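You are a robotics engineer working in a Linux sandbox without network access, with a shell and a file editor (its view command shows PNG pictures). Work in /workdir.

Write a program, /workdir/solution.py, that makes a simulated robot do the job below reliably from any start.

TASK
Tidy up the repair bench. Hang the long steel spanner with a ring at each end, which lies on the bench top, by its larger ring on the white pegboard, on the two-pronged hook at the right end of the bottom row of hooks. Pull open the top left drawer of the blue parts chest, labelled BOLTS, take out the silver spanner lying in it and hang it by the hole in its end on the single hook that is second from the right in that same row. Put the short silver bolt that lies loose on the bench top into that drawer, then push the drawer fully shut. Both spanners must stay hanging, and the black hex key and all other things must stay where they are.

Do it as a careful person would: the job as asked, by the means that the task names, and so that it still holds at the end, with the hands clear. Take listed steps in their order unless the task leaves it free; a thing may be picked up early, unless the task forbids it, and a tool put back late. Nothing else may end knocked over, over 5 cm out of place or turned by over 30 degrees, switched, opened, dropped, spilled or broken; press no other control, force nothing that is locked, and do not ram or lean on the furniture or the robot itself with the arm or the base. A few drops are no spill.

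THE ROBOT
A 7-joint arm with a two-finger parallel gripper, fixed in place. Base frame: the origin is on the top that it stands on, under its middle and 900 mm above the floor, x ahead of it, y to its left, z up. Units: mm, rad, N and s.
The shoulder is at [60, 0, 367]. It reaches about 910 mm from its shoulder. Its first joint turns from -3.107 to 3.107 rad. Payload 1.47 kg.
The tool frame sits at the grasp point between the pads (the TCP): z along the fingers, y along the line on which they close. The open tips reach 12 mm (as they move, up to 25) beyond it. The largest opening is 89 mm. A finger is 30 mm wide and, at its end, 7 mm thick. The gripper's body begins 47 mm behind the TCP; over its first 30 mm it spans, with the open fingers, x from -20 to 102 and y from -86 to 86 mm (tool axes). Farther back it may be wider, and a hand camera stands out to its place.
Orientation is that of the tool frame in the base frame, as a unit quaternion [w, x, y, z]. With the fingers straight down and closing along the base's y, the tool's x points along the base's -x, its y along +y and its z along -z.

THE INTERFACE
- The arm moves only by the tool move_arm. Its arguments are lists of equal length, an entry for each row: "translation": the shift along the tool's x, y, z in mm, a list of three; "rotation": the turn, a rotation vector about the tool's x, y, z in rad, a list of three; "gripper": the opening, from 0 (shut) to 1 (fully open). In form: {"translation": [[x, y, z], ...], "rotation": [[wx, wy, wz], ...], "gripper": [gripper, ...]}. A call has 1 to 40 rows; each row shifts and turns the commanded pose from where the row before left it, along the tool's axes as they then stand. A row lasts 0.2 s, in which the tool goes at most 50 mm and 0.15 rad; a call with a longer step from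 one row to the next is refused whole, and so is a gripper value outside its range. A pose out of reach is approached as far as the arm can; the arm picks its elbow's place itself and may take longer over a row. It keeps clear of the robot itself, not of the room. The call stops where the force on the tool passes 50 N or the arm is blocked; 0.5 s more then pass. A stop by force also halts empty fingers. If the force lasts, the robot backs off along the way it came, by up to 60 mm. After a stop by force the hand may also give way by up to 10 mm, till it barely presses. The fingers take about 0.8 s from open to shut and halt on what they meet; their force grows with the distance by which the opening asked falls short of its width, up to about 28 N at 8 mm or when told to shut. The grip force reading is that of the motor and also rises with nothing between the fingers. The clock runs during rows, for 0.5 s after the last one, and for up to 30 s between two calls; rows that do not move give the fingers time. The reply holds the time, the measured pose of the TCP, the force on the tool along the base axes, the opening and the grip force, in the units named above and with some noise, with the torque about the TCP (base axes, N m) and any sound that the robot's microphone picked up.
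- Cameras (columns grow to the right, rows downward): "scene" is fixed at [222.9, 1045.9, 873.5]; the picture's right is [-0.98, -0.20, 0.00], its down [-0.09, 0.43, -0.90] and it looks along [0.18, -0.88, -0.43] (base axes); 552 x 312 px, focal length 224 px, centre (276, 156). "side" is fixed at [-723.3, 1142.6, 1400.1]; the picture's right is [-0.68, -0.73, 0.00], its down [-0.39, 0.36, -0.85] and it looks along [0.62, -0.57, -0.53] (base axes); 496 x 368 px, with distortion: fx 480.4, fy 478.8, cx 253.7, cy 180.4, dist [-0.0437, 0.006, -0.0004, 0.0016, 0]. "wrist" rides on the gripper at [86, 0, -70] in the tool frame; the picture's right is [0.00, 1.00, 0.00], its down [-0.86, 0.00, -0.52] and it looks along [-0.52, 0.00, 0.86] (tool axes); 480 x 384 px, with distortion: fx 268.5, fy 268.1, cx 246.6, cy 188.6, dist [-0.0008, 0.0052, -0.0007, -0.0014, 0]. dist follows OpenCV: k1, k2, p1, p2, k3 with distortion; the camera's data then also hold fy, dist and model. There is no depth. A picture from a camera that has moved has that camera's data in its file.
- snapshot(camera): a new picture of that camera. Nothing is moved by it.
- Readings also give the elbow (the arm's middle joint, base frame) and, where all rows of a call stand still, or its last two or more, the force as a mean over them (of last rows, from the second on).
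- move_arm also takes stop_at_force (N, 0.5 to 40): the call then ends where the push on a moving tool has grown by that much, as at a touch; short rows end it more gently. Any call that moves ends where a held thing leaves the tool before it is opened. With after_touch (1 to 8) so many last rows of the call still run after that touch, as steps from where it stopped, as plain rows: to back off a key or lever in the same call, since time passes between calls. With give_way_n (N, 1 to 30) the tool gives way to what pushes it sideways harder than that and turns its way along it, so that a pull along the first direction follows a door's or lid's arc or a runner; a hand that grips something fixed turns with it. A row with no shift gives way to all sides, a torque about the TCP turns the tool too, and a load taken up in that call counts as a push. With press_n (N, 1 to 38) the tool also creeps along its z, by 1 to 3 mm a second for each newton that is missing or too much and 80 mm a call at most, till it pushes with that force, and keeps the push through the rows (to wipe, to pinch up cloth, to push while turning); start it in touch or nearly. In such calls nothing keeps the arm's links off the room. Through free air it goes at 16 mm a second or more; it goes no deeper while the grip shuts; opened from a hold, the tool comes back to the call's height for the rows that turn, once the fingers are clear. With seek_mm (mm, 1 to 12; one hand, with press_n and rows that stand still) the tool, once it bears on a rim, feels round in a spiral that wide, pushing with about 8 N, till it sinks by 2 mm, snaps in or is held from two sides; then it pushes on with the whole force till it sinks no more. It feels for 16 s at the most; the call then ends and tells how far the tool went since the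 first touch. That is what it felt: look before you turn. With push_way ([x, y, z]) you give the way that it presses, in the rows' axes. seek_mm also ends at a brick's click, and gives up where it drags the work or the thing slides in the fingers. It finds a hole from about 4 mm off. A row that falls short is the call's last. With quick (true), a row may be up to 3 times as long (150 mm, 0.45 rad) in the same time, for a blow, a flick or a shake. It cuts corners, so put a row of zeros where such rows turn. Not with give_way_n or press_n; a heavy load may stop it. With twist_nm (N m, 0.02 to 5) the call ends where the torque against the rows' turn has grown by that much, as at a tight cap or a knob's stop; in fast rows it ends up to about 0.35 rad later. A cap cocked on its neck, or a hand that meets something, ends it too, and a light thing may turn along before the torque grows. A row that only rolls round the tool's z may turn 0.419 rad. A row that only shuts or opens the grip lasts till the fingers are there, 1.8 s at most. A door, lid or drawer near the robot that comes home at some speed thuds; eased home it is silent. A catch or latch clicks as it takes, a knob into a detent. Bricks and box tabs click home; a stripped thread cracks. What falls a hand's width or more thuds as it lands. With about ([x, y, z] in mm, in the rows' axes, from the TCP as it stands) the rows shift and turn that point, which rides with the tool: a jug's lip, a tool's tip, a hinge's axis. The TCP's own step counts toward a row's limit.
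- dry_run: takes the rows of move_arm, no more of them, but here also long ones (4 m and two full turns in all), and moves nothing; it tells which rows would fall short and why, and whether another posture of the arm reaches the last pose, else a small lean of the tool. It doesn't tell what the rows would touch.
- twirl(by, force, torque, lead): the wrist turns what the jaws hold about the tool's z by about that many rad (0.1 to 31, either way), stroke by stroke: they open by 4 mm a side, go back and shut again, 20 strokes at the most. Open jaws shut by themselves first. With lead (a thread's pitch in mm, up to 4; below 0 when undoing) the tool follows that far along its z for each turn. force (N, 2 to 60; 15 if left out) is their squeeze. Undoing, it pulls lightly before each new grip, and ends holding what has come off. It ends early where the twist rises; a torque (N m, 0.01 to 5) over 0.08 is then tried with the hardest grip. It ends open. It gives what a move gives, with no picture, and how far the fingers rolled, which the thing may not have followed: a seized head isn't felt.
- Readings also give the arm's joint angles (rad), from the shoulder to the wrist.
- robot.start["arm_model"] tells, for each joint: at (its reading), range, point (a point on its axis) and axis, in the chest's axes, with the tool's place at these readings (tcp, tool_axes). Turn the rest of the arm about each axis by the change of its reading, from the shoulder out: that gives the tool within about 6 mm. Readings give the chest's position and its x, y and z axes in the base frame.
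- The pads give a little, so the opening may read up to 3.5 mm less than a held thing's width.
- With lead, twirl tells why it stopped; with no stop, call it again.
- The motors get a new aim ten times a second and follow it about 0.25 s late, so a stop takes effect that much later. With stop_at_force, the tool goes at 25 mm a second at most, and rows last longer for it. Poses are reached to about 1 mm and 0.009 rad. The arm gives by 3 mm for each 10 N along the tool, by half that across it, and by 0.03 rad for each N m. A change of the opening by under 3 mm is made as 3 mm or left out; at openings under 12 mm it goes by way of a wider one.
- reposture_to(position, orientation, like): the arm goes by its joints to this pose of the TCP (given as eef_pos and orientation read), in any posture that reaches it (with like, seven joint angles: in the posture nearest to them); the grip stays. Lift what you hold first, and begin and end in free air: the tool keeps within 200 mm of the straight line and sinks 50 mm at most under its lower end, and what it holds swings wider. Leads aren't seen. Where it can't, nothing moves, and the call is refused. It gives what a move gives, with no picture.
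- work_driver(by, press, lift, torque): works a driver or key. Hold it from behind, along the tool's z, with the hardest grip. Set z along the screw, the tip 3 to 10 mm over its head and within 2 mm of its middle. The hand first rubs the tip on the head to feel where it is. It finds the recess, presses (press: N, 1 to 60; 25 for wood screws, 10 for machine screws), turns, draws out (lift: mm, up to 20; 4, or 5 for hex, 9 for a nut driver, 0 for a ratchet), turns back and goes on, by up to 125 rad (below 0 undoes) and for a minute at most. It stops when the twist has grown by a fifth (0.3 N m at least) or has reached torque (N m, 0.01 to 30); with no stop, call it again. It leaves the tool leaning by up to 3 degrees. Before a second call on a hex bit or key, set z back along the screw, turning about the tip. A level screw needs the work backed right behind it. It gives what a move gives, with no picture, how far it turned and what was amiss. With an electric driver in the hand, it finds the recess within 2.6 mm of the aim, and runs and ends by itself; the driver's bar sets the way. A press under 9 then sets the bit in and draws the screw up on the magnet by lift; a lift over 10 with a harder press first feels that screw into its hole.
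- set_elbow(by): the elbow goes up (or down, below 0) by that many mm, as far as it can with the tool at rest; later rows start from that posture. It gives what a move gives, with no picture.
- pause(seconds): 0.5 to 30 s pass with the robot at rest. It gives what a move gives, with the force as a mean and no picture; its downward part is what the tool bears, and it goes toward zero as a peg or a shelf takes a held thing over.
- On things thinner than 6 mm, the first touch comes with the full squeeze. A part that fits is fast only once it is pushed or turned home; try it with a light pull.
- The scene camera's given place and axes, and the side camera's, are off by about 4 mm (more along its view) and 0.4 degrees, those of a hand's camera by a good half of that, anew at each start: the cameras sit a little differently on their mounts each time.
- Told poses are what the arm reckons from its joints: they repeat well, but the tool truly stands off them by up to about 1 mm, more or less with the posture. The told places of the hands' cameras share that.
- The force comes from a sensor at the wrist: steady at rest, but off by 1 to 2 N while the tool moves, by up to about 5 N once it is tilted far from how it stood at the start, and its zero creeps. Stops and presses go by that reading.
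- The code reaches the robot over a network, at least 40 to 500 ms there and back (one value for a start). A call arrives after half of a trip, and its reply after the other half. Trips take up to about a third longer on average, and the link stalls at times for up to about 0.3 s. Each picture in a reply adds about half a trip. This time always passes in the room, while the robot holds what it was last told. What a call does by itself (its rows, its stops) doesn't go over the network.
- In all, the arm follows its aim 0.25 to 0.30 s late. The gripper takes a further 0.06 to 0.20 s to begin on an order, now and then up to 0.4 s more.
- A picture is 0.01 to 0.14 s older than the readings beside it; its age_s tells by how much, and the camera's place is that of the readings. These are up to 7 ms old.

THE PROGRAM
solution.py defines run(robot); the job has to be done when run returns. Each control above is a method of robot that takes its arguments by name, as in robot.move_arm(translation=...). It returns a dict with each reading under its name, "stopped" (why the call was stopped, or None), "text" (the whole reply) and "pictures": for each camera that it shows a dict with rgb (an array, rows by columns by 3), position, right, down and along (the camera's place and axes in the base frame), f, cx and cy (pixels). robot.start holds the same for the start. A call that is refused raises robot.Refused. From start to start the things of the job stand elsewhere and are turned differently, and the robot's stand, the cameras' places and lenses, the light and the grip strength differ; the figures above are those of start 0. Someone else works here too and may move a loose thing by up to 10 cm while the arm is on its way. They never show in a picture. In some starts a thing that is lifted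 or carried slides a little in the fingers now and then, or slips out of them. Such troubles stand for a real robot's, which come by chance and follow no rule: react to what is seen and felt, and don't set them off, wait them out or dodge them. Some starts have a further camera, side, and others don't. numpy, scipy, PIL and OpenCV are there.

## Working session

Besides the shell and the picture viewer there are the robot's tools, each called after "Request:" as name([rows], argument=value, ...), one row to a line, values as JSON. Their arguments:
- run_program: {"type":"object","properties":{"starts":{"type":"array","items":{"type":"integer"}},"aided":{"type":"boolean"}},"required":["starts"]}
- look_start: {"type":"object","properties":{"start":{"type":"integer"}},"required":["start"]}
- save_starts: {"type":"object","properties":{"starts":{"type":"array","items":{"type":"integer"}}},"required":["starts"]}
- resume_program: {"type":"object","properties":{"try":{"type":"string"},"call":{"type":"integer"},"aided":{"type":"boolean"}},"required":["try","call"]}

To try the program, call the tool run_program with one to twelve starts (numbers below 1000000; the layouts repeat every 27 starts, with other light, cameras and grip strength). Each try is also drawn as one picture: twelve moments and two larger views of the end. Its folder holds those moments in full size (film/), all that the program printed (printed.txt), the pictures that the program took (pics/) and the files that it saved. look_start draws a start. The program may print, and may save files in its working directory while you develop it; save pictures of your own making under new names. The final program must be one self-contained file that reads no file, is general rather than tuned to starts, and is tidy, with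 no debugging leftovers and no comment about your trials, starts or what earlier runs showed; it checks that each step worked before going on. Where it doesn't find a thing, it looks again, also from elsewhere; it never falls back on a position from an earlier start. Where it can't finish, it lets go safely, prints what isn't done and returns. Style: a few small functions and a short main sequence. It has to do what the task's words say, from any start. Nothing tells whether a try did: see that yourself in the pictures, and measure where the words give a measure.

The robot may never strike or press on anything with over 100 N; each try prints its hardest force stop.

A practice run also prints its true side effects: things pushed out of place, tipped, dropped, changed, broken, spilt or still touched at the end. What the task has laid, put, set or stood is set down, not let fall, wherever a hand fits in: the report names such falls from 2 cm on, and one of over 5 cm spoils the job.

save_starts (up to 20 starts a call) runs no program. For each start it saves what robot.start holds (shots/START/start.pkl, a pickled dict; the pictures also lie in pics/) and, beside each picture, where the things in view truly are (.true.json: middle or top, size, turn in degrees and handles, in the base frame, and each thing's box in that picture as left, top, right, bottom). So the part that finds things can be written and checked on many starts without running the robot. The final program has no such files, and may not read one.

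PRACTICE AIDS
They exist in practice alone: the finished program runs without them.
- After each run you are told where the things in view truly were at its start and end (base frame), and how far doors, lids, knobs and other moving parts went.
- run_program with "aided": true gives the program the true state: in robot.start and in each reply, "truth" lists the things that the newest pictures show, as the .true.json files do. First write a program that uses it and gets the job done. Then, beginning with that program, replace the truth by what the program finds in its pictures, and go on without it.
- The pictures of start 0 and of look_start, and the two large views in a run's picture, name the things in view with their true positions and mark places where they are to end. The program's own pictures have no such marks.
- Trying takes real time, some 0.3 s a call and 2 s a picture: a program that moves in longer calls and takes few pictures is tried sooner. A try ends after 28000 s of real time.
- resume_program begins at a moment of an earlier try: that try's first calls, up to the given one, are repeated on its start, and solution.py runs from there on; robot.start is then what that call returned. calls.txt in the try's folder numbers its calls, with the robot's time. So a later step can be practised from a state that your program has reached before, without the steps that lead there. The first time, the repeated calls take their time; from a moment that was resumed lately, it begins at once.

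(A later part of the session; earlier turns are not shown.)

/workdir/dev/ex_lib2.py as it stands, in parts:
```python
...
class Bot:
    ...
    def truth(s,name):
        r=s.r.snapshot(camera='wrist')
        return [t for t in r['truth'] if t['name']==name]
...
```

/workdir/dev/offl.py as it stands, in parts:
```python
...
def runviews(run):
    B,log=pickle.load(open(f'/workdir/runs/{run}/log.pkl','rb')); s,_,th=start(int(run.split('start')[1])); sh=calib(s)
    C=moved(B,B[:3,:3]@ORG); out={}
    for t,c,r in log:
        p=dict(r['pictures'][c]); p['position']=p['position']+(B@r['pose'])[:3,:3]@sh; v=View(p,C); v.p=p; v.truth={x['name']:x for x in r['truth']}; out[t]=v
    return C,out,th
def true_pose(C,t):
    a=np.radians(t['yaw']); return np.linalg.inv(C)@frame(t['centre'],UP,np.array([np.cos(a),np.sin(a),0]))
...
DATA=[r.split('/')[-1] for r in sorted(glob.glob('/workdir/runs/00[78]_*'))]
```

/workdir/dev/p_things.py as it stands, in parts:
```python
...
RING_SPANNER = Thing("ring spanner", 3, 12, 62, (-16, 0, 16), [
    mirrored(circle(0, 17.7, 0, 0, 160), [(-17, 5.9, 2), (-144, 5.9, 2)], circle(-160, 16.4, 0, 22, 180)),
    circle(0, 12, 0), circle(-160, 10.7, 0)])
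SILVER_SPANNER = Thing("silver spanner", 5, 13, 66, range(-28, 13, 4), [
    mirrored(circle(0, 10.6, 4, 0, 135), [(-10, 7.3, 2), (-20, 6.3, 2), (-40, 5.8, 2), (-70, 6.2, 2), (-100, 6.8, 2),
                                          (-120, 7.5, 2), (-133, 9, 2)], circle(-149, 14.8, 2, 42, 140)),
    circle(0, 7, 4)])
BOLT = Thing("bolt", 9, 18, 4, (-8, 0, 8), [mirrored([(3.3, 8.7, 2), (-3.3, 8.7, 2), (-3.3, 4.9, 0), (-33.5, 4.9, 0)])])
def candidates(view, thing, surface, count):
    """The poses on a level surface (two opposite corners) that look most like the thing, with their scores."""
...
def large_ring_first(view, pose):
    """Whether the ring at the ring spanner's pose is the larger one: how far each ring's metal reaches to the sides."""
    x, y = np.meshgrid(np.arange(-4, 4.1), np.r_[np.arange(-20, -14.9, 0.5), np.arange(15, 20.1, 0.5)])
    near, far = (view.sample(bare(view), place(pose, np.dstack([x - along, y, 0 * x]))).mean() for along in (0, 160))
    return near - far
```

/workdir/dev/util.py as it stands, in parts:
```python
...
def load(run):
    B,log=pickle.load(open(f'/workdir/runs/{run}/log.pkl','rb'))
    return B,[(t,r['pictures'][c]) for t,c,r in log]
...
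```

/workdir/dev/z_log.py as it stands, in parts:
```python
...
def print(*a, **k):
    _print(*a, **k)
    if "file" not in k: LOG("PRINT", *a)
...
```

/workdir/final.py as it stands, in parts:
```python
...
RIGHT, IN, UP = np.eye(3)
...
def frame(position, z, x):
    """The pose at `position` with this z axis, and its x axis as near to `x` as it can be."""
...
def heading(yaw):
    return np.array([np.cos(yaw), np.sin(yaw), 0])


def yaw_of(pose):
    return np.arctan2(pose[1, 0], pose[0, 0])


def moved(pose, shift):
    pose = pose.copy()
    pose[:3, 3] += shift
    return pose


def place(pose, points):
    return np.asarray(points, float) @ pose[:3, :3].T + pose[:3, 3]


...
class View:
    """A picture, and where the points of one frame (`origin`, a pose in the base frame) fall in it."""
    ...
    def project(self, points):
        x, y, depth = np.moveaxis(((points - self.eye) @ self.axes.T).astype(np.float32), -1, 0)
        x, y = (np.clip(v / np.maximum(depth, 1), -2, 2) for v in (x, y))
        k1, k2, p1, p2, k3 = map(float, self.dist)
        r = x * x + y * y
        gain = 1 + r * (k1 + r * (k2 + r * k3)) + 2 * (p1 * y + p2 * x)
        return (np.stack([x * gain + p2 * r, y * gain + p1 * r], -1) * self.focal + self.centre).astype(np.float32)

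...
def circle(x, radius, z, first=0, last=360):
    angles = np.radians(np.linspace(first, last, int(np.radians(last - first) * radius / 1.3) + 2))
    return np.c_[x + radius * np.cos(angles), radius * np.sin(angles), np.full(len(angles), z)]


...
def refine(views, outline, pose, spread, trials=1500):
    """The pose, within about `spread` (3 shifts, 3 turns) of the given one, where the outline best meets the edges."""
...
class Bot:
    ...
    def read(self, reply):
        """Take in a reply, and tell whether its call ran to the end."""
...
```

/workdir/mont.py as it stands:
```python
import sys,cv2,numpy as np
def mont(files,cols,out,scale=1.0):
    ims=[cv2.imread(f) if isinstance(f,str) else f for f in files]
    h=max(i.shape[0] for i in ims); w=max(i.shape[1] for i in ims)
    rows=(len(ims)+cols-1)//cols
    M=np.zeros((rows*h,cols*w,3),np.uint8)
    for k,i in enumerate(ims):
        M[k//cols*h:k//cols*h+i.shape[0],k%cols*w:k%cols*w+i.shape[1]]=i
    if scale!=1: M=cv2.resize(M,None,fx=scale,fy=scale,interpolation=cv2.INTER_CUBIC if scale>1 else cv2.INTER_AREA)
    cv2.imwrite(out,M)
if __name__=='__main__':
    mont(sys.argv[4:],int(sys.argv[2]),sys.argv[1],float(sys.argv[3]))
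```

```bash
cd /workdir && grep -v truth runs/010_start0/dbg.txt | cut -c1-230 | sed -n 60,175p
```

```text
   FIT#16 sight<straddle score 0.60 at [ 29.2 -66.3 283. ] yaw -179.1 d [0.2 1.2 0. ] [0.  0.  0.5]
51 129s move<go 9 [ 92.2 -62.1 327.3] F [-0.1 -0.4 -0.1] op 88.8 0.0  
   FIT#17 sight<straddle score 0.58 at [ 27.7 -64.9 283. ] yaw -180.0 d [ 1.4 -1.5  0. ] [ 0.   0.  -0.9]
53 132s move<touch 3 [ 88.9 -63.9 300.5] F [-0.2 -0.2  0.2] op 88.8 0.0  
54 136s move<touch 19 [ 88.5 -63.8 294.8] F [ 0.9 -0.7  5.4] op 82.9 2.8  stopped in row 12: the force on the tool changed by as much as was asked; t
55 137s move<straddle 2 [ 88.3 -63.8 292.7] F [-0.2  0.1  0.7] op 88.0 0.2  
56 144s move<pick_up 25 [ 97.  -55.8 305.6] F [-0.4 -0.2  0.2] op 21.6 0.2  
57 145s grip<pick_up 1 [ 97.  -55.8 305.6] F [-0.4 -0.1  0.2] op 26.7 0.0  
58 148s move<back_out 8 [ 97.9 -55.9 435.9] F [ 0.  -0.1 -0.2] op 26.7 0.0  
59 150s follow<travel R [136.4 -43.1 442.7] F [-0.1 -0.4 -0.5] op 26.7 0.0 [1.2, -1.1, -0.7, 2.4, -0.3, 1.5, -0.8] 
60 152s grip<look_at 1 [136.1 -43.1 442.7] F [-0.2 -0.8 -0.7] op 88.8 0.0  
   CAND silver spanner | [  54.5 -107.9  283. ] yaw -129.4 0.80 | [ 27.1  26.  283. ] yaw 180.0 0.32 | [  27.2 -109.7  283. ] yaw -177.2 0.20
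   FIT#18 search<pick_up score 0.90 at [  55.4 -107.3  283. ] yaw -128.7 d [-1.   0.3  0. ] [0.  0.  0.6]
62 156s follow<travel R [109.3 -39.6 431.6] F [-0.4 -0.9 -0.4] op 88.8 0.1 [1.3, -1.0, -0.7, 2.3, -0.4, 1.5, -0.9] 
63 157s grip<straddle 1 [109.5 -39.9 431.6] F [-0.4 -0.8 -0.2] op 25.7 0.1  
   FIT#19 sight<straddle score 0.92 at [  54.8 -107.5  283. ] yaw -128.8 d [ 0.5 -0.4  0. ] [ 0.  0. -0.]
65 164s move<go 9 [ 92.3 -60.2 340.8] F [-0.2 -0.5 -0.3] op 25.7 0.0  
   FIT#20 sight<straddle score 0.89 at [  54.4 -107.1  283. ] yaw -129.1 d [ 0.  -0.6  0. ] [ 0.   0.  -0.3]
67 167s move<touch 3 [ 87.7 -67.  314. ] F [-0.1 -0.3 -0.2] op 25.7 0.0  
68 170s move<touch 18 [ 86.3 -68.4 307.5] F [-0.2 -0.5  0.3] op 25.7 0.1  stopped in row 9: the force on the tool changed by as much as was asked; th
69 171s move<straddle 2 [ 86.2 -68.4 308.4] F [-0.5 -0.4 -0.5] op 25.7 0.0  
70 173s grip<pick_up 1 [ 86.2 -68.5 308.4] F [-0.3 -0.1 -0.5] op 13.2 27.8  
71 177s move<back_out 12 [ 79.7 -63.6 442.3] F [-0.3 -0.1 -0.7] op 13.2 27.2  
72 180s follow<travel R [-98.7  -1.  545. ] F [-0.8  0.1  0. ] op 13.2 27.7 [1.2, -0.2, -0.5, 1.8, -0.7, 1.2, 0.5] 
73 183s follow<travel R [-294.7 -153.   632.4] F [-1.1 -0.6  0.2] op 13.2 27.8 [1.4, 0.4, -0.5, 1.3, -1.2, 1.1, 1.3] 
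REFUSED reposture_to it found no way there; nothing moved [1.21, 0.82, -0.93, 0.9, -1.21, 1.3, 1.56]
REFUSED reposture_to it found no way there; nothing moved [1.15, 0.77, -0.76, 0.9, -1.35, 1.36, 1.57]
REFUSED reposture_to it found no way there; nothing moved [1.15, 0.77, -0.77, 0.9, -1.33, 1.36, 1.57]
REFUSED reposture_to it found no way there; nothing moved [1.14, 0.77, -0.75, 0.9, -1.35, 1.36, 1.57]
PRINT Trouble: the arm found no way
REFUSED reposture_to it found no way there; nothing moved [1.15, 0.77, -0.76, 0.9, -1.34, 1.36, 1.57]
REFUSED reposture_to it found no way there; nothing moved [1.15, 0.77, -0.78, 0.9, -1.33, 1.35, 1.57]
REFUSED reposture_to it found no way there; nothing moved [1.16, 0.78, -0.78, 0.9, -1.33, 1.35, 1.57]
REFUSED reposture_to it found no way there; nothing moved [1.15, 0.77, -0.78, 0.9, -1.33, 1.35, 1.57]
PRINT Trouble: the arm found no way
74 204s follow<travel R [160.  -26.4 545. ] F [-0.8  0.5 -0.2] op 13.2 27.6 [0.9, -0.8, -0.1, 2.1, -0.6, 1.8, 0.8] 
75 205s follow<travel R [149.2  59.1 511.9] F [-0.8 -0.1  0.1] op 13.2 27.2 [1.0, -0.7, -0.5, 2.1, -0.6, 1.7, 1.3] 
76 211s move<touch 10 [150.4  90.9 394.1] F [-0.6  0.1  0.6] op 13.2 28.2  
77 214s move<touch 18 [150.1  93.6 389.1] F [ 0.  -0.6  0.8] op 13.2 27.8  stopped in row 9: the force on the tool changed by as much as was asked; th
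78 216s grip<release 1 [150.1  93.7 389.1] F [-0.1 -0.1  0.4] op 25.1 0.0  
79 218s move<back_out 8 [149.9  59.  512.1] F [-0.6  0.3  0.4] op 25.1 0.1  
80 221s follow<travel R [ 104. -120.  443.] F [-0.7  0.3  0.5] op 25.1 0.0 [1.0, -0.7, -0.1, 2.3, -0.4, 1.6, 1.7] 
81 223s grip<look_at 1 [ 104.1 -119.5  442.9] F [-0.4 -0.1  0.5] op 88.8 0.1  
   CAND silver spanner | [ 23.1  18.  283. ] yaw 180.0 0.38 | [  25.2 -109.7  283. ] yaw -177.2 0.24 | [ 25.4 -26.2 283. ] yaw -165.9 0.15
   FIT#21 search<pick_up score 0.15 at [ 23.2  15.9 283. ] yaw -178.9 d [-0.   2.1  0. ] [0.  0.  1.1]
   FIT#22 search<pick_up score 0.19 at [  27.6 -108.3  283. ] yaw -179.3 d [-2.4 -1.3  0. ] [ 0.   0.  -2.1]
   FIT#23 search<pick_up score 0.11 at [ 24.8 -21.  283. ] yaw -167.6 d [-0.7 -5.2  0. ] [ 0.   0.  -1.7]
   FIT#24 search<pick_up score 0.10 at [ 27.6 -22.7 283. ] yaw 176.6 d [-1.6 -0.6  0. ] [0. 0. 5.]
83 228s follow<travel R [104.2 -89.7 472.8] F [-0.7  0.1  0.7] op 88.8 0.1 [0.9, -0.7, -0.1, 2.2, -0.4, 1.6, 1.6] 
   CAND silver spanner | [ 27.1   4.  283. ] yaw 180.0 0.34 | [  25.1 -108.   283. ] yaw 180.0 0.23 | [169.5   0.3 283. ] yaw 42.2 0.13
   FIT#25 search<pick_up score 0.14 at [ 27.9   1.8 283. ] yaw 176.4 d [-0.8  2.2  0. ] [ 0.   0.  -3.6]
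   FIT#26 search<pick_up score 0.20 at [  26.3 -111.8  283. ] yaw 174.8 d [-1.2  3.8  0. ] [ 0.   0.  -5.2]
   FIT#27 search<pick_up score 0.12 at [166.8   2.4 283. ] yaw 42.6 d [-0.6  3.4  0. ] [0.  0.  0.4]
   FIT#28 search<pick_up score 0.07 at [166.   37.1 283. ] yaw 69.6 d [5.2 2.8 0. ] [0.  0.  2.1]
85 232s follow<travel R [150.4   6.8 562.9] F [-0.3  0.1  0.5] op 88.8 0.1 [0.8, -0.7, -0.2, 2.0, -0.5, 1.8, 1.3] 
   CAND silver spanner | [  6.    9.1 363. ] yaw -90.0 0.59 | [150.    9.1 363. ] yaw -90.0 0.54 | [201.1  10.  363. ] yaw 180.0 0.44
   FIT#29 search<pick_up score 0.26 at [  8.4  14.3 363. ] yaw -89.8 d [-5.2  2.4  0. ] [0.  0.  0.2]
   FIT#30 search<pick_up score 0.58 at [150.5  10.4 363. ] yaw -89.4 d [-1.2  0.5  0. ] [0.  0.  0.6]
PRINT Trouble: the arm found no way
87 238s follow<travel R [ 104.1 -120.4  442.2] F [-0.6  0.4  0.9] op 88.8 0.1 [0.9, -0.7, -0.0, 2.3, -0.4, 1.5, 1.7] 
   CAND silver spanner | [ 23.1  18.  283. ] yaw 180.0 0.38 | [  25.1 -108.   283. ] yaw 180.0 0.23 | [ 25.4 -24.2 283. ] yaw -165.9 0.15
   FIT#31 search<pick_up score 0.16 at [ 23.1  15.9 283. ] yaw -179.0 d [-0.   2.1  0. ] [0. 0. 1.]
   FIT#32 search<pick_up score 0.19 at [  26.5 -109.1  283. ] yaw 174.8 d [-1.4  1.1  0. ] [ 0.   0.  -5.2]
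   FIT#33 search<pick_up score 0.10 at [ 25.  -19.9 283. ] yaw -168.5 d [-0.7 -4.3  0. ] [ 0.   0.  -2.6]
   FIT#34 search<pick_up score 0.11 at [172.4  18.1 283. ] yaw 53.5 d [1.5 1.3 0. ] [0. 0. 0.]
89 242s follow<travel R [103.6 -89.2 472.5] F [-0.5  0.4  0.9] op 88.8 0.1 [0.8, -0.7, -0.0, 2.3, -0.4, 1.6, 1.6] 
   CAND silver spanner | [ 27.1   4.  283. ] yaw 180.0 0.36 | [  25.1 -108.   283. ] yaw 180.0 0.23 | [169.5   0.3 283. ] yaw 42.2 0.14
   FIT#35 search<pick_up score 0.15 at [ 28.2   1.4 283. ] yaw 176.6 d [-1.   2.6  0. ] [ 0.   0.  -3.4]
   FIT#36 search<pick_up score 0.20 at [  24.1 -111.9  283. ] yaw 174.8 d [1.  3.9 0. ] [ 0.   0.  -5.2]
   FIT#37 search<pick_up score 0.12 at [166.7   2.4 283. ] yaw 42.3 d [-0.7  3.4  0. ] [0.  0.  0.1]
   FIT#38 search<pick_up score 0.07 at [ 182.9 -101.9  283. ] yaw -44.4 d [-5.1 -4.2  0. ] [ 0.   0.  -2.2]
91 246s follow<travel R [150.7   6.5 563. ] F [-0.5  0.1  0.7] op 88.8 0.0 [0.8, -0.7, -0.2, 2.0, -0.5, 1.7, 1.3] 
   CAND silver spanner | [  8.    9.1 363. ] yaw -90.0 0.58 | [150.    9.1 363. ] yaw -90.0 0.54 | [368.9  10.  363. ] yaw 0.0 0.44
   FIT#39 search<pick_up score 0.26 at [  8.2   9.8 363. ] yaw -90.1 d [-0.6  0.2  0. ] [ 0.   0.  -0.1]
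   FIT#40 search<pick_up score 0.58 at [149.6  10.5 363. ] yaw -89.8 d [-1.4 -0.4  0. ] [0.  0.  0.2]
PRINT Trouble: the arm found no way
93 252s follow<travel R [ 104.5 -119.9  443.6] F [-0.4  0.1  0.4] op 88.8 0.1 [0.9, -0.7, -0.0, 2.3, -0.4, 1.5, 1.7] 
   CAND silver spanner | [ 23.1  18.  283. ] yaw 180.0 0.39 | [  25.2 -109.7  283. ] yaw -177.2 0.24 | [ 25.9 -23.  283. ] yaw 171.6 0.11
   FIT#41 search<pick_up score 0.15 at [ 24.6  16.4 283. ] yaw -179.3 d [-1.4  1.6  0. ] [0.  0.  0.7]
   FIT#42 search<pick_up score 0.20 at [  26.7 -107.6  283. ] yaw 180.0 d [-1.6 -2.   0. ] [ 0.   0.  -2.8]
   FIT#43 search<pick_up score 0.08 at [ 27.7 -22.4 283. ] yaw 171.6 d [-1.6 -0.9  0. ] [0. 0. 0.]
   FIT#44 search<pick_up score 0.10 at [172.   17.4 283. ] yaw 52.3 d [ 1.9 -0.4  0. ] [ 0.   0.  -1.1]
95 257s follow<travel R [103.6 -89.1 472.4] F [-0.8 -0.   0.8] op 88.8 0.1 [0.9, -0.7, -0.1, 2.2, -0.4, 1.6, 1.6] 
   CAND silver spanner | [ 27.1   4.  283. ] yaw 180.0 0.36 | [  25.1 -108.   283. ] yaw 180.0 0.23 | [169.5   0.3 283. ] yaw 42.2 0.14
   FIT#45 search<pick_up score 0.14 at [ 27.6   2.  283. ] yaw 176.3 d [-0.4  2.   0. ] [ 0.   0.  -3.7]
   FIT#46 search<pick_up score 0.20 at [  25.6 -107.   283. ] yaw 179.9 d [-0.5 -1.   0. ] [ 0.   0.  -0.1]
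   FIT#47 search<pick_up score 0.11 at [167.2   2.2 283. ] yaw 42.2 d [-0.4  3.   0. ] [0. 0. 0.]
   FIT#48 search<pick_up score 0.07 at [ 27.4   2.4 283. ] yaw 137.1 d [-0.6 -0.7  0. ] [ 0.   0.  -0.8]
97 261s follow<travel R [150.1   6.5 562.7] F [-0.7 -0.   1. ] op 88.8 0.1 [0.8, -0.7, -0.2, 2.0, -0.5, 1.8, 1.3] 
   CAND silver spanner | [  6.    9.1 363. ] yaw -90.0 0.59 | [150.    9.1 363. ] yaw -90.0 0.54 | [201.1  10.  363. ] yaw 180.0 0.44
   FIT#49 search<pick_up score 0.25 at [  8.   14.3 363. ] yaw -90.0 d [-5.2  2.   0. ] [0. 0. 0.]
   FIT#50 search<pick_up score 0.59 at [149.8  11.1 363. ] yaw -89.7 d [-2.  -0.2  0. ] [0.  0.  0.3]
PRINT Trouble: the arm found no way
99 267s follow<travel R [ 104.5 -119.9  443.1] F [-0.5  0.1  0.7] op 88.8 0.1 [0.9, -0.7, -0.0, 2.3, -0.4, 1.5, 1.7] 
   CAND silver spanner | [ 23.1  18.  283. ] yaw 180.0 0.40 | [  25.1 -108.   283. ] yaw 180.0 0.24 | [171.5  15.9 283. ] yaw 50.6 0.11
   FIT#51 search<pick_up score 0.14 at [ 22.8  16.4 283. ] yaw -179.4 d [0.3 1.6 0. ] [0.  0.  0.6]
   FIT#52 search<pick_up score 0.20 at [  26.2 -109.1  283. ] yaw 174.8 d [-1.   1.1  0. ] [ 0.   0.  -5.2]
   FIT#53 search<pick_up score 0.12 at [171.7  18.  283. ] yaw 52.9 d [1.7 1.2 0. ] [0.  0.  2.2]
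   FIT#54 search<pick_up score 0.08 at [ 27.8 -19.  283. ] yaw 147.5 d [ 0.6 -4.9  0. ] [ 0.   0.  -1.6]
101 271s follow<travel R [103.9 -88.1 472.7] F [-0.6  0.3  0.5] op 88.8 0.1 [0.8, -0.7, -0.0, 2.3, -0.4, 1.6, 1.5] 
   CAND silver spanner | [ 27.1   4.  283. ] yaw 180.0 0.35 | [  25.1 -108.   283. ] yaw 180.0 0.23 | [169.5   0.3 283. ] yaw 42.2 0.14
   FIT#55 search<pick_up score 0.13 at [ 28.4   2.1 283. ] yaw 176.2 d [-1.3  1.9  0. ] [ 0.   0.  -3.8]
   FIT#56 search<pick_up score 0.20 at [  25.9 -107.4  283. ] yaw -179.7 d [-0.7 -0.6  0. ] [0.  0.  0.3]
   FIT#57 search<pick_up score 0.12 at [167.   2. 283.] yaw 42.4 d [-0.7  2.9  0. ] [0.  0.  0.3]
   FIT#58 search<pick_up score 0.06 at [167.4  35.8 283. ] yaw 67.8 d [4.5 1.1 0. ] [0.  0.  0.3]
103 276s follow<travel R [149.5   6.6 562. ] F [-0.2 -0.1  0.7] op 88.8 0.0 [0.7, -0.7, -0.2, 2.0, -0.5, 1.7, 1.2] 
   CAND silver spanner | [  8.    9.1 363. ] yaw -90.0 0.58 | [150.    9.1 363. ] yaw -90.0 0.53 | [368.9  10.  363. ] yaw 0.0 0.43
   FIT#59 search<pick_up score 0.26 at [  8.2   9.3 363. ] yaw -90.0 d [-0.2  0.2  0. ] [0. 0. 0.]
   FIT#60 search<pick_up score 0.58 at [150.6   9.5 363. ] yaw -89.5 d [-0.3  0.6  0. ] [0.  0.  0.5]
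PRINT Trouble: the arm found no way
105 282s follow<travel R [ 103.8 -119.2  443.2] F [-0.4  0.4  0.5] op 88.8 0.1 [0.7, -0.7, 0.1, 2.3, -0.3, 1.5, 1.6] 
   CAND silver spanner | [ 23.1  18.  283. ] yaw 180.0 0.39 | [  25.2 -109.7  283. ] yaw -177.2 0.24 | [171.5  15.9 283. ] yaw 50.6 0.11
   FIT#61 search<pick_up score 0.16 at [ 24.2  15.8 283. ] yaw -178.9 d [-1.   2.2  0. ] [0.  0.  1.1]
   FIT#62 search<pick_up score 0.19 at [  26.7 -108.   283. ] yaw -179.5 d [-1.6 -1.6  0. ] [ 0.   0.  -2.3]
   FIT#63 search<pick_up score 0.11 at [171.7  17.7 283. ] yaw 52.3 d [1.6 1.  0. ] [0.  0.  1.7]
   FIT#64 search<pick_up score 0.10 at [180.5 -39.  283. ] yaw -0.7 d [1.7 0.7 0. ] [0.  0.  2.1]
```

View /workdir/runs/010_start0/film.png

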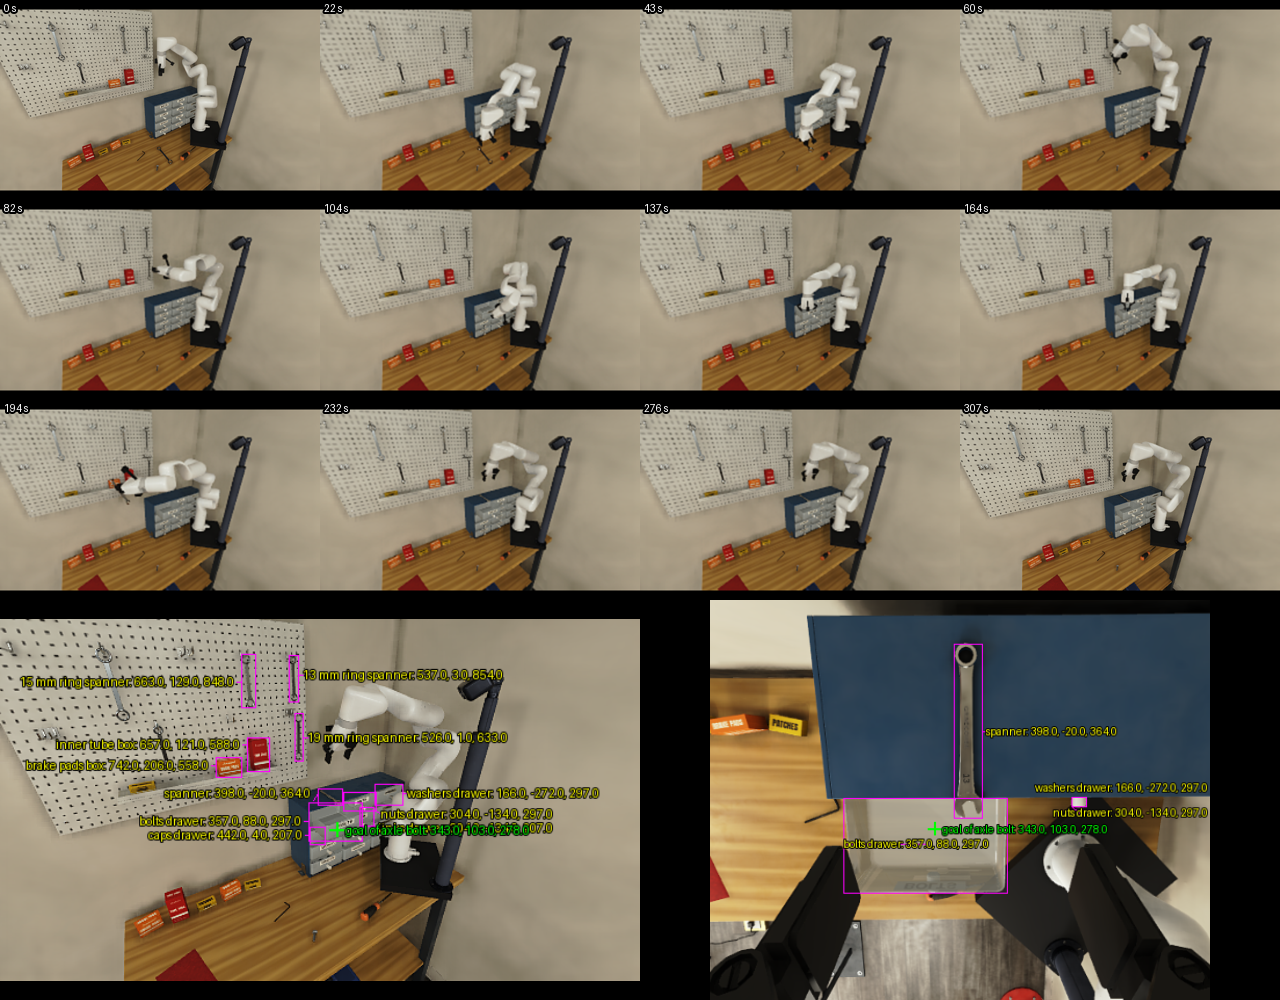

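```bash
cd /workdir && grep -n "see_drawer" runs/010_start1/dbg.txt | grep FIT | head -8 | cut -c1-150; grep -n "see_drawer" runs/010_start0/dbg.txt runs/009_start0/dbg.txt | grep FIT | cut -c1-170; grep -n "slide_drawer" runs/010_start1/dbg.txt | head -12 | cut -c1-200
```

```text
67:   FIT#12 see_drawer<slide_drawer score 0.78 at [330.7 280.5   1. ] yaw -0.6 d [0.7 2.6 1. ] [ 0.   0.  -0.9]
68:   FIT#13 see_drawer<slide_drawer score 0.44 at [330.7 279.7   1. ] yaw -0.6 d [ 0.  59.2  0. ] [0. 0. 0.]
78:   FIT#14 see_drawer<slide_drawer score 0.20 at [329.3 157.2   1. ] yaw -0.6 d [ -0.  -63.3   0. ] [0. 0. 0.]
82:   FIT#15 see_drawer<slide_drawer score 0.26 at [329.3 158.2   1. ] yaw -0.6 d [  0.  -62.3   0. ] [0. 0. 0.]
86:   FIT#16 see_drawer<slide_drawer score 0.21 at [329.3 155.8   1. ] yaw -0.6 d [  0.  -64.6   0. ] [0. 0. 0.]
91:   FIT#17 see_drawer<slide_drawer score 0.20 at [329.3 157.4   1. ] yaw -0.6 d [  0.  -63.1   0. ] [0. 0. 0.]
95:   FIT#18 see_drawer<slide_drawer score 0.27 at [329.3 158.7   1. ] yaw -0.6 d [  0.  -61.8   0. ] [0. 0. 0.]
99:   FIT#19 see_drawer<slide_drawer score 0.22 at [329.3 157.3   1. ] yaw -0.6 d [  0.  -63.2   0. ] [0. 0. 0.]
runs/010_start0/dbg.txt:61:   FIT#12 see_drawer<slide_drawer score 0.79 at [458.2 133.6   1.1] yaw -135.2 d [-2.6 -0.4  1.1] [ 0.   0.  -0.9]
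runs/010_start0/dbg.txt:62:   FIT#13 see_drawer<slide_drawer score 0.49 at [457.1 134.8   1.1] yaw -135.2 d [-0.  58.3  0. ] [0. 0. 0.]
runs/010_start0/dbg.txt:72:   FIT#14 see_drawer<slide_drawer score 0.45 at [372.5 219.9   1.1] yaw -135.2 d [  0.  -61.7   0. ] [0. 0. 0.]
runs/009_start0/dbg.txt:61:   FIT#12 see_drawer<slide_drawer score 0.78 at [458.3 133.7   1. ] yaw -135.2 d [-2.9 -0.6  1. ] [ 0.   0.  -0.7]
runs/009_start0/dbg.txt:62:   FIT#13 see_drawer<slide_drawer score 0.52 at [456.7 135.3   1. ] yaw -135.2 d [ 0.  57.8  0. ] [0. 0. 0.]
runs/009_start0/dbg.txt:72:   FIT#14 see_drawer<slide_drawer score 0.42 at [372.7 219.8   1. ] yaw -135.2 d [  0.  -61.4   0. ] [0. 0. 0.]
67:   FIT#12 see_drawer<slide_drawer score 0.78 at [330.7 280.5   1. ] yaw -0.6 d [0.7 2.6 1. ] [ 0.   0.  -0.9]
68:   FIT#13 see_drawer<slide_drawer score 0.44 at [330.7 279.7   1. ] yaw -0.6 d [ 0.  59.2  0. ] [0. 0. 0.]
70:40 99s move<slide_drawer 5 [104.1 -34.2 303.5] F [-0.2 -0.1  0.6] op 45.2 0.0  
71:41 101s grip<slide_drawer 1 [104.4 -34.4 303.5] F [ 0.5 -0.3  0.6] op 17.9 23.9  
72:42 106s move<slide_drawer 9 [ 105.8 -143.   303.4] F [6.3 3.9 0.4] op 17.9 23.6  
73:43 109s move<slide_drawer 14 [ 105.6 -154.1  303.4] F [4.5 1.  0.1] op 17.9 23.8  stopped in row 10: the force on the tool changed by as much as was asked; t
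74:44 111s grip<slide_drawer 1 [ 105.6 -154.1  303.3] F [-0.   0.3  0.2] op 45.2 0.0  
78:   FIT#14 see_drawer<slide_drawer score 0.20 at [329.3 157.2   1. ] yaw -0.6 d [ -0.  -63.3   0. ] [0. 0. 0.]
82:   FIT#15 see_drawer<slide_drawer score 0.26 at [329.3 158.2   1. ] yaw -0.6 d [  0.  -62.3   0. ] [0. 0. 0.]
86:   FIT#16 see_drawer<slide_drawer score 0.21 at [329.3 155.8   1. ] yaw -0.6 d [  0.  -64.6   0. ] [0. 0. 0.]
91:   FIT#17 see_drawer<slide_drawer score 0.20 at [329.3 157.4   1. ] yaw -0.6 d [  0.  -63.1   0. ] [0. 0. 0.]
95:   FIT#18 see_drawer<slide_drawer score 0.27 at [329.3 158.7   1. ] yaw -0.6 d [  0.  -61.8   0. ] [0. 0. 0.]
```

```bash
cd /workdir && cat > dev/t_dr.py <<'E'
import pickle,cv2,numpy as np,sys
sys.path.insert(0,'/workdir')
from mont import mont
ims=[]
for run,k in (('010_start1',13),('010_start1',14),('010_start0',13),('010_start0',14)):
    S=pickle.load(open(f'/workdir/runs/{run}/log.pkl','rb')); who,sc,vs=S['fits'][k]; rgb,uv=vs[-1]; s=2
    im=cv2.resize(np.ascontiguousarray(rgb[:,:,::-1]),None,fx=s,fy=s,interpolation=cv2.INTER_CUBIC)
    for p in uv[:,0]: cv2.circle(im,tuple(np.int32(((p+.5)*s-.5)*8)),8,(0,255,0),-1,cv2.LINE_AA,3)
    ims.append(im[60:620,130:850])
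mont(ims,2,'/workdir/v/a.png')
E
python dev/t_dr.py
```

```text
(no output)
```

View /workdir/v/a.png

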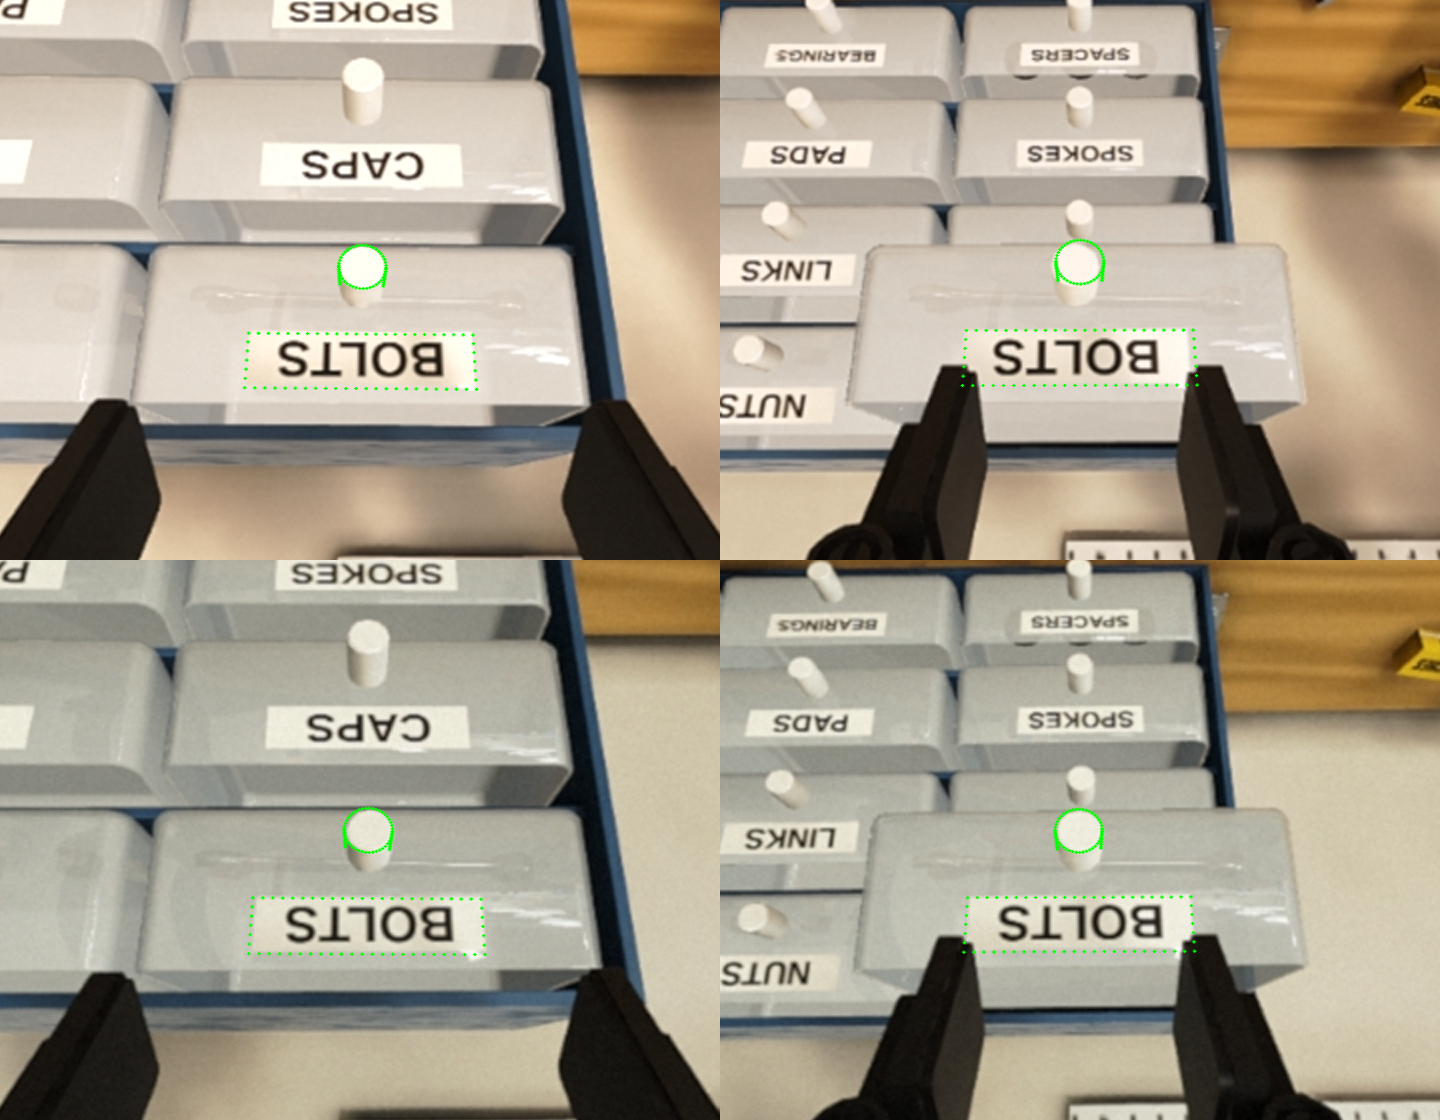

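```bash
cd /workdir && cat > dev/t_dr2.py <<'E'
import pickle,sys
exec(open('/workdir/final.py').read())
np.set_printoptions(precision=1,suppress=True,linewidth=160)
for run in ('010_start1','010_start0','009_start0'):
    S=pickle.load(open(f'/workdir/runs/{run}/log.pkl','rb'))
    V=[v for v in S['views'] if v[1].startswith('see_drawer')][:4]
    org=V[-1][2]
    for n,who,_,tool,lens,r in V:
        p=dict(r['pictures']['wrist']); p['position']=p['position']+tool[:3,:3]@lens; v=View(p,org)
        out=[]
        for sp in ((0,72,0,0,0,0),(3,72,0,0,0,0),(3,72,1.5,0,0,0)):
            P,s=refine([v],drawer_outline,moved(np.eye(4),-60*IN),sp); out.append(f'{P[:3,3]} {s:.2f}')
        P,s=refine([v],drawer_outline,moved(np.eye(4),-60*IN),(3,35,0,0,0,0)); out.append(f'false {s:.2f}')
        print(run,n,*out)
E
python dev/t_dr2.py; cat dev/t_things2.py | head -50
```

```text
exec(open('/workdir/dev/offl.py').read())
TOP=((-730,-400,0),(625,200,0)); FLOOR=((11,-118,278),(197,37,278))
def err(P,thing,T,off):
    m=place(P,thing.middle); return np.round(np.r_[(m-T[:3,3])[:2],(np.degrees(np.arctan2(P[1,0],P[0,0])-np.arctan2(T[1,0],T[0,0]))-off+180)%360-180]).astype(int)
ims=[]
for run in DATA:
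    C,V,th=runviews(run); print(run,end='')
    for tag,thing,name,surf,off in (('survey',BOLT,'axle bolt',TOP,180),('bolt',BOLT,'axle bolt',TOP,180),('in',SILVER_SPANNER,'spanner',FLOOR,180),('ring',RING_SPANNER,'19 mm ring spanner',((-100,-320,0),(50,-80,0)),-90)):
        v=V[tag]; t=time.time(); T=true_pose(C,v.truth.get(name,th.get(name)))
        c=candidates(v,thing,surf,4)
        sp=[4,4,0,0,0,6/thing.reach]
        if thing is RING_SPANNER: c=[c[0],(c[0][0]@frame(2*thing.middle,UP,-RIGHT),0)]
        r=[refine([v],thing.outline,P,sp,400) for P,s in c]
        print(' |',tag,err(r[0][0],thing,T,off),*[f'{s:.2f}/{q[1]:.2f}' for (P,s),q in zip(c[:3],r)],end='')
        if tag=='survey' and len(ims)<6:
            im=None
            for P,s in c: im=draw(v,thing.pieces,P,1.2,im)
            ims.append(im)
    print()
cv2.imwrite('/workdir/v/a.png',np.vstack([np.hstack(ims[:3]),np.hstack(ims[3:])]))Traceback (most recent call last):
  File "/workdir/dev/t_dr2.py", line 7, in <module>
    org=V[-1][2]
        ~^^^^
IndexError: list index out of range
```

```bash
cd /workdir && sed -i "s/v\[1\].startswith('see_drawer')/'see_drawer' in v[1]/" dev/t_dr2.py && python dev/t_dr2.py
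cat > dev/t_flip.py <<'E'
exec(open('/workdir/dev/offl.py').read())
TOP=((-730,-400,0),(625,200,0)); FLOOR=((11,-118,278),(197,37,278))
def ok(P,T,off): return abs((np.degrees(yaw_of(P)-yaw_of(T))-off+180)%360-180)<90
for run in DATA:
    C,V,th=runviews(run); print(run[4:],end='')
    for tag,thing,name,surf,off in (('survey',RING_SPANNER,'19 mm ring spanner',TOP,-90),('ring',RING_SPANNER,'19 mm ring spanner',((-100,-320,0),(50,-80,0)),-90),('survey',BOLT,'axle bolt',TOP,180),('in',SILVER_SPANNER,'spanner',FLOOR,180)):
        v=V[tag]; T=true_pose(C,v.truth.get(name,th.get(name)))
        P=candidates(v,thing,surf,4)[0][0]; good=ok(P,T,off); F=frame(2*thing.middle,UP,-RIGHT)
        if not good: P=P@F
        sp=[4,4,0,0,0,6/thing.reach]
        r=[refine([v],thing.outline,Q,sp,400) for Q in (P,P@F)]
        print(' |',tag[:2],'+' if good else 'X',*[f'{s:.2f}' for _,s in r],end='')
        if thing is RING_SPANNER: print(' L',*[f'{large_ring_first(v,Q):.2f}' for Q,_ in r],end='')
    print()
E
python dev/t_flip.py
```

```text
010_start1 38 [ 0.  -0.8  0. ] 0.44 [ 0.1 -0.9  0. ] 0.44 [ 0.   3.6 -1.9] 0.50 false 0.18
010_start1 46 [   0.  -123.3    0. ] 0.20 [   1.7 -121.5    0. ] 0.39 [   1.8 -116.8   -2. ] 0.45 false 0.16
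010_start1 48 [   0.  -122.3    0. ] 0.26 [ 3.9 11.8  0. ] 0.64 [3.4 1.9 2. ] 0.65 false 0.10
010_start1 50 [   0.  -124.7    0. ] 0.21 [   2.3 -122.     0. ] 0.43 [   1.4 -117.4   -1.9] 0.51 false 0.17
010_start0 35 [ 0.  -1.7  0. ] 0.49 [-0.7 -1.3  0. ] 0.55 [-0.8  3.1 -1.9] 0.62 false 0.24
010_start0 43 [   0.  -121.7    0. ] 0.45 [  -0.4 -121.7    0. ] 0.47 [  -0.5 -116.6   -2. ] 0.54 false 0.21
009_start0 35 [ 0.  -2.3  0. ] 0.52 [-0.8 -1.7  0. ] 0.58 [-1.   2.7 -2. ] 0.65 false 0.24
009_start0 43 [   0.  -121.4    0. ] 0.42 [  -0.5 -121.3    0. ] 0.45 [  -0.5 -116.7   -2. ] 0.54 false 0.22
start2 | su + 0.68 0.68 L 0.15 -0.20 | ri + 0.72 0.71 L 0.25 -0.25 | su + 0.63 0.52 | in + 0.96 0.58
start4 | su + 0.66 0.66 L 0.25 -0.27 | ri + 0.73 0.69 L 0.19 -0.17 | su + 0.55 0.55 | in + 0.89 0.61
start5 | su + 0.65 0.65 L 0.22 -0.26 | ri + 0.68 0.69 L 0.19 -0.19 | su + 0.62 0.52 | in + 0.76 0.45
start9 | su + 0.63 0.63 L 0.30 -0.25 | ri + 0.71 0.70 L 0.18 -0.16 | su + 0.59 0.48 | in + 0.94 0.74
start12 | su + 0.62 0.62 L 0.25 -0.22 | ri + 0.68 0.70 L 0.22 -0.21 | su + 0.57 0.51 | in + 0.82 0.58
start13 | su + 0.65 0.63 L 0.07 -0.09 | ri + 0.71 0.68 L 0.23 -0.23 | su + 0.66 0.50 | in + 0.69 0.48
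start15 | su + 0.65 0.65 L 0.28 -0.24 | ri + 0.71 0.72 L 0.24 -0.23 | su + 0.72 0.46 | in + 0.93 0.58
start17 | su + 0.66 0.62 L 0.23 -0.20 | ri + 0.70 0.71 L 0.21 -0.18 | su + 0.85 0.63 | in + 0.79 0.49
start18 | su + 0.67 0.66 L 0.19 -0.17 | ri + 0.67 0.69 L 0.26 -0.25 | su + 0.67 0.53 | in + 0.75 0.46
start19 | su + 0.69 0.67 L 0.20 -0.24 | ri + 0.68 0.69 L 0.16 -0.15 | su + 0.58 0.47 | in + 0.75 0.44
start21 | su + 0.65 0.64 L 0.22 -0.21 | ri + 0.70 0.70 L 0.21 -0.21 | su + 0.72 0.49 | in + 0.98 0.57
start22 | su + 0.64 0.61 L 0.30 -0.27 | ri + 0.71 0.72 L 0.22 -0.22 | su + 0.59 0.43 | in + 0.73 0.49
start23 | su + 0.66 0.63 L 0.24 -0.20 | ri + 0.71 0.69 L 0.24 -0.25 | su + 0.78 0.53 | in + 0.76 0.46
start24 | su + 0.66 0.62 L 0.27 -0.24 | ri + 0.68 0.65 L 0.22 -0.22 | su + 0.66 0.49 | in + 0.76 0.46
start26 | su + 0.64 0.65 L 0.24 -0.27 | ri + 0.71 0.71 L 0.22 -0.19 | su + 0.68 0.50 | in + 0.89 0.56
```

```bash
cd /workdir && cat > dev/t_cal.py <<'E'
import pickle,sys
exec(open('/workdir/final.py').read())
sys.path.insert(0,'/workdir'); from mont import mont
np.set_printoptions(precision=1,suppress=True,linewidth=160)
def rect(v,P,x0,x1,y0,y1,z,s):
    X,Y=np.meshgrid(np.arange(x0,x1,1/s),np.arange(y1,y0,-1/s))
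    im=cv2.remap(np.uint8(v.rgb[:,:,::-1]),v.project(place(P,np.dstack([X,Y,X*0+z]))),None,cv2.INTER_CUBIC)
    for x in range(-200,200,10):
        for y in range(-200,200,10):
            if x0<=x<x1 and y0<y<=y1: cv2.circle(im,(int((x-x0)*s),int((y1-y)*s)),1,(0,0,255) if x and y else (0,255,0),-1)
    return im
ims=[]
for run in ('010_start1','010_start0'):
    S=pickle.load(open(f'/workdir/runs/{run}/log.pkl','rb'))
    V=[v for v in S['views'] if 'straddle' in v[1]][:2]
    for n,who,org,tool,lens,r in V:
        p=dict(r['pictures']['wrist']); p['position']=p['position']+tool[:3,:3]@lens; v=View(p,org)
        t=[t for t in r['truth'] if t['name']=='19 mm ring spanner'][0]
        if n==V[0][0]: print({k:t[k] for k in t if k not in('box',)})
        a=np.radians(t['yaw']-90); T=np.linalg.inv(org)@frame(t['centre'],UP,heading(a)); T=frame((*T[:2,3],3),UP,T[:3,0]); T=T@moved(np.eye(4),-RING_SPANNER.middle)
        P,s=refine([v],RING_SPANNER.outline,T,(5,5,0,0,0,.05)); print(n,s,v.eye-P[:3,3])
        ims.append(rect(v,P,-190,30,-28,28,0,6.5))
mont(ims,1,'/workdir/v/a.png')
E
python dev/t_cal.py
```

```text
Traceback (most recent call last):
  File "/workdir/dev/t_cal.py", line 23, in <module>
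    mont(ims,1,'/workdir/v/a.png')
    ~~~~^^^^^^^^^^^^^^^^^^^^^^^^^^
  File "/workdir/mont.py", line 4, in mont
    h=max(i.shape[0] for i in ims); w=max(i.shape[1] for i in ims)
ValueError: max() iterable argument is empty
```

View /workdir/v/a.png

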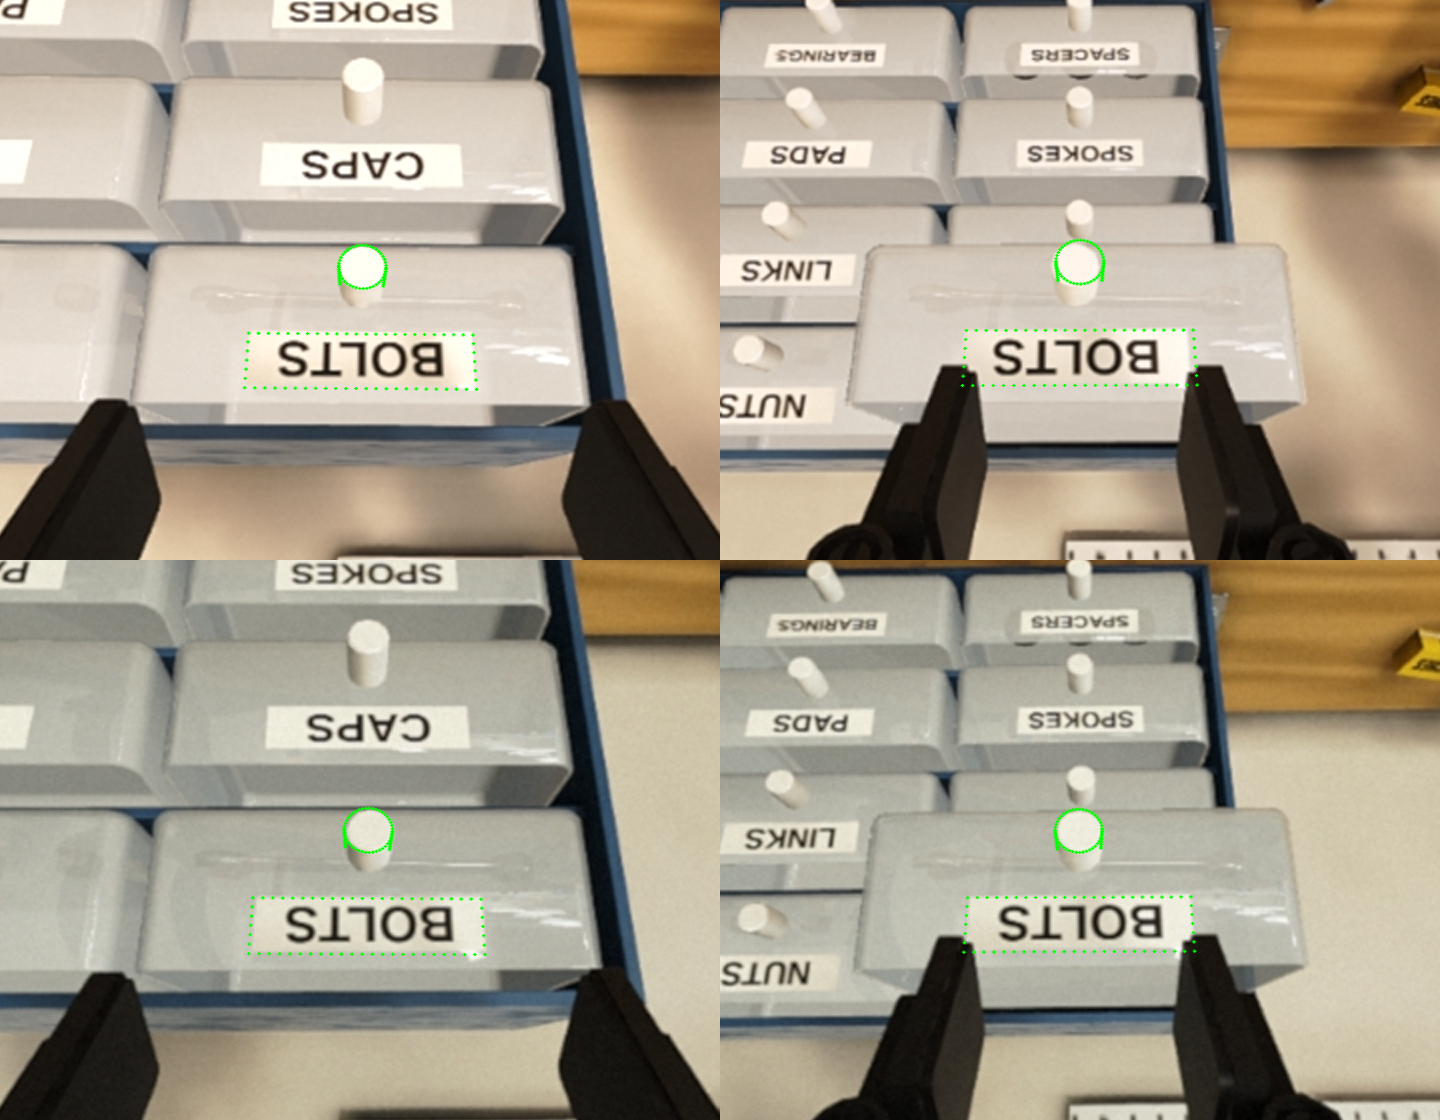

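```bash
cd /workdir && python - <<'E'
import pickle
S=pickle.load(open('/workdir/runs/010_start1/log.pkl','rb'))
print([(v[0],v[1]) for v in S['views']][:12])
E
sed -i "s/V=\[v for v in S\['views'\] if 'straddle' in v\[1\]\]\[:2\]/V=S['views'][2:4]/" dev/t_cal.py && python dev/t_cal.py
```

```text
[(3, 'picture<find_bench'), (5, 'picture<view'), (10, 'picture<view'), (12, 'picture<view'), (24, 'picture<see_hold'), (26, 'picture<see_hold'), (28, 'picture<see_hold'), (35, 'picture<view'), (38, 'picture<see_drawer'), (46, 'picture<see_drawer'), (48, 'picture<see_drawer'), (50, 'picture<see_drawer')]
{'name': '19 mm ring spanner', 'centre': [300.0, 79.0, 3.0], 'size': [38.0, 6.0, 197.0], 'yaw': 0.0, 'tilt': 90, 'foot_top_z': [0.0, 6.0]}
10 0.6531577 [ -0.5  -6.1 223.3]
12 0.61813396 [ -1.3  -6.4 129. ]
{'name': '19 mm ring spanner', 'centre': [339.0, 298.0, 3.0], 'size': [38.0, 6.0, 197.0], 'yaw': -135.0, 'tilt': 90, 'foot_top_z': [0.0, 6.0]}
8 0.66482246 [ -0.6 -22.  223.3]
10 0.63918257 [ -0.7 -23.5 126.9]
```

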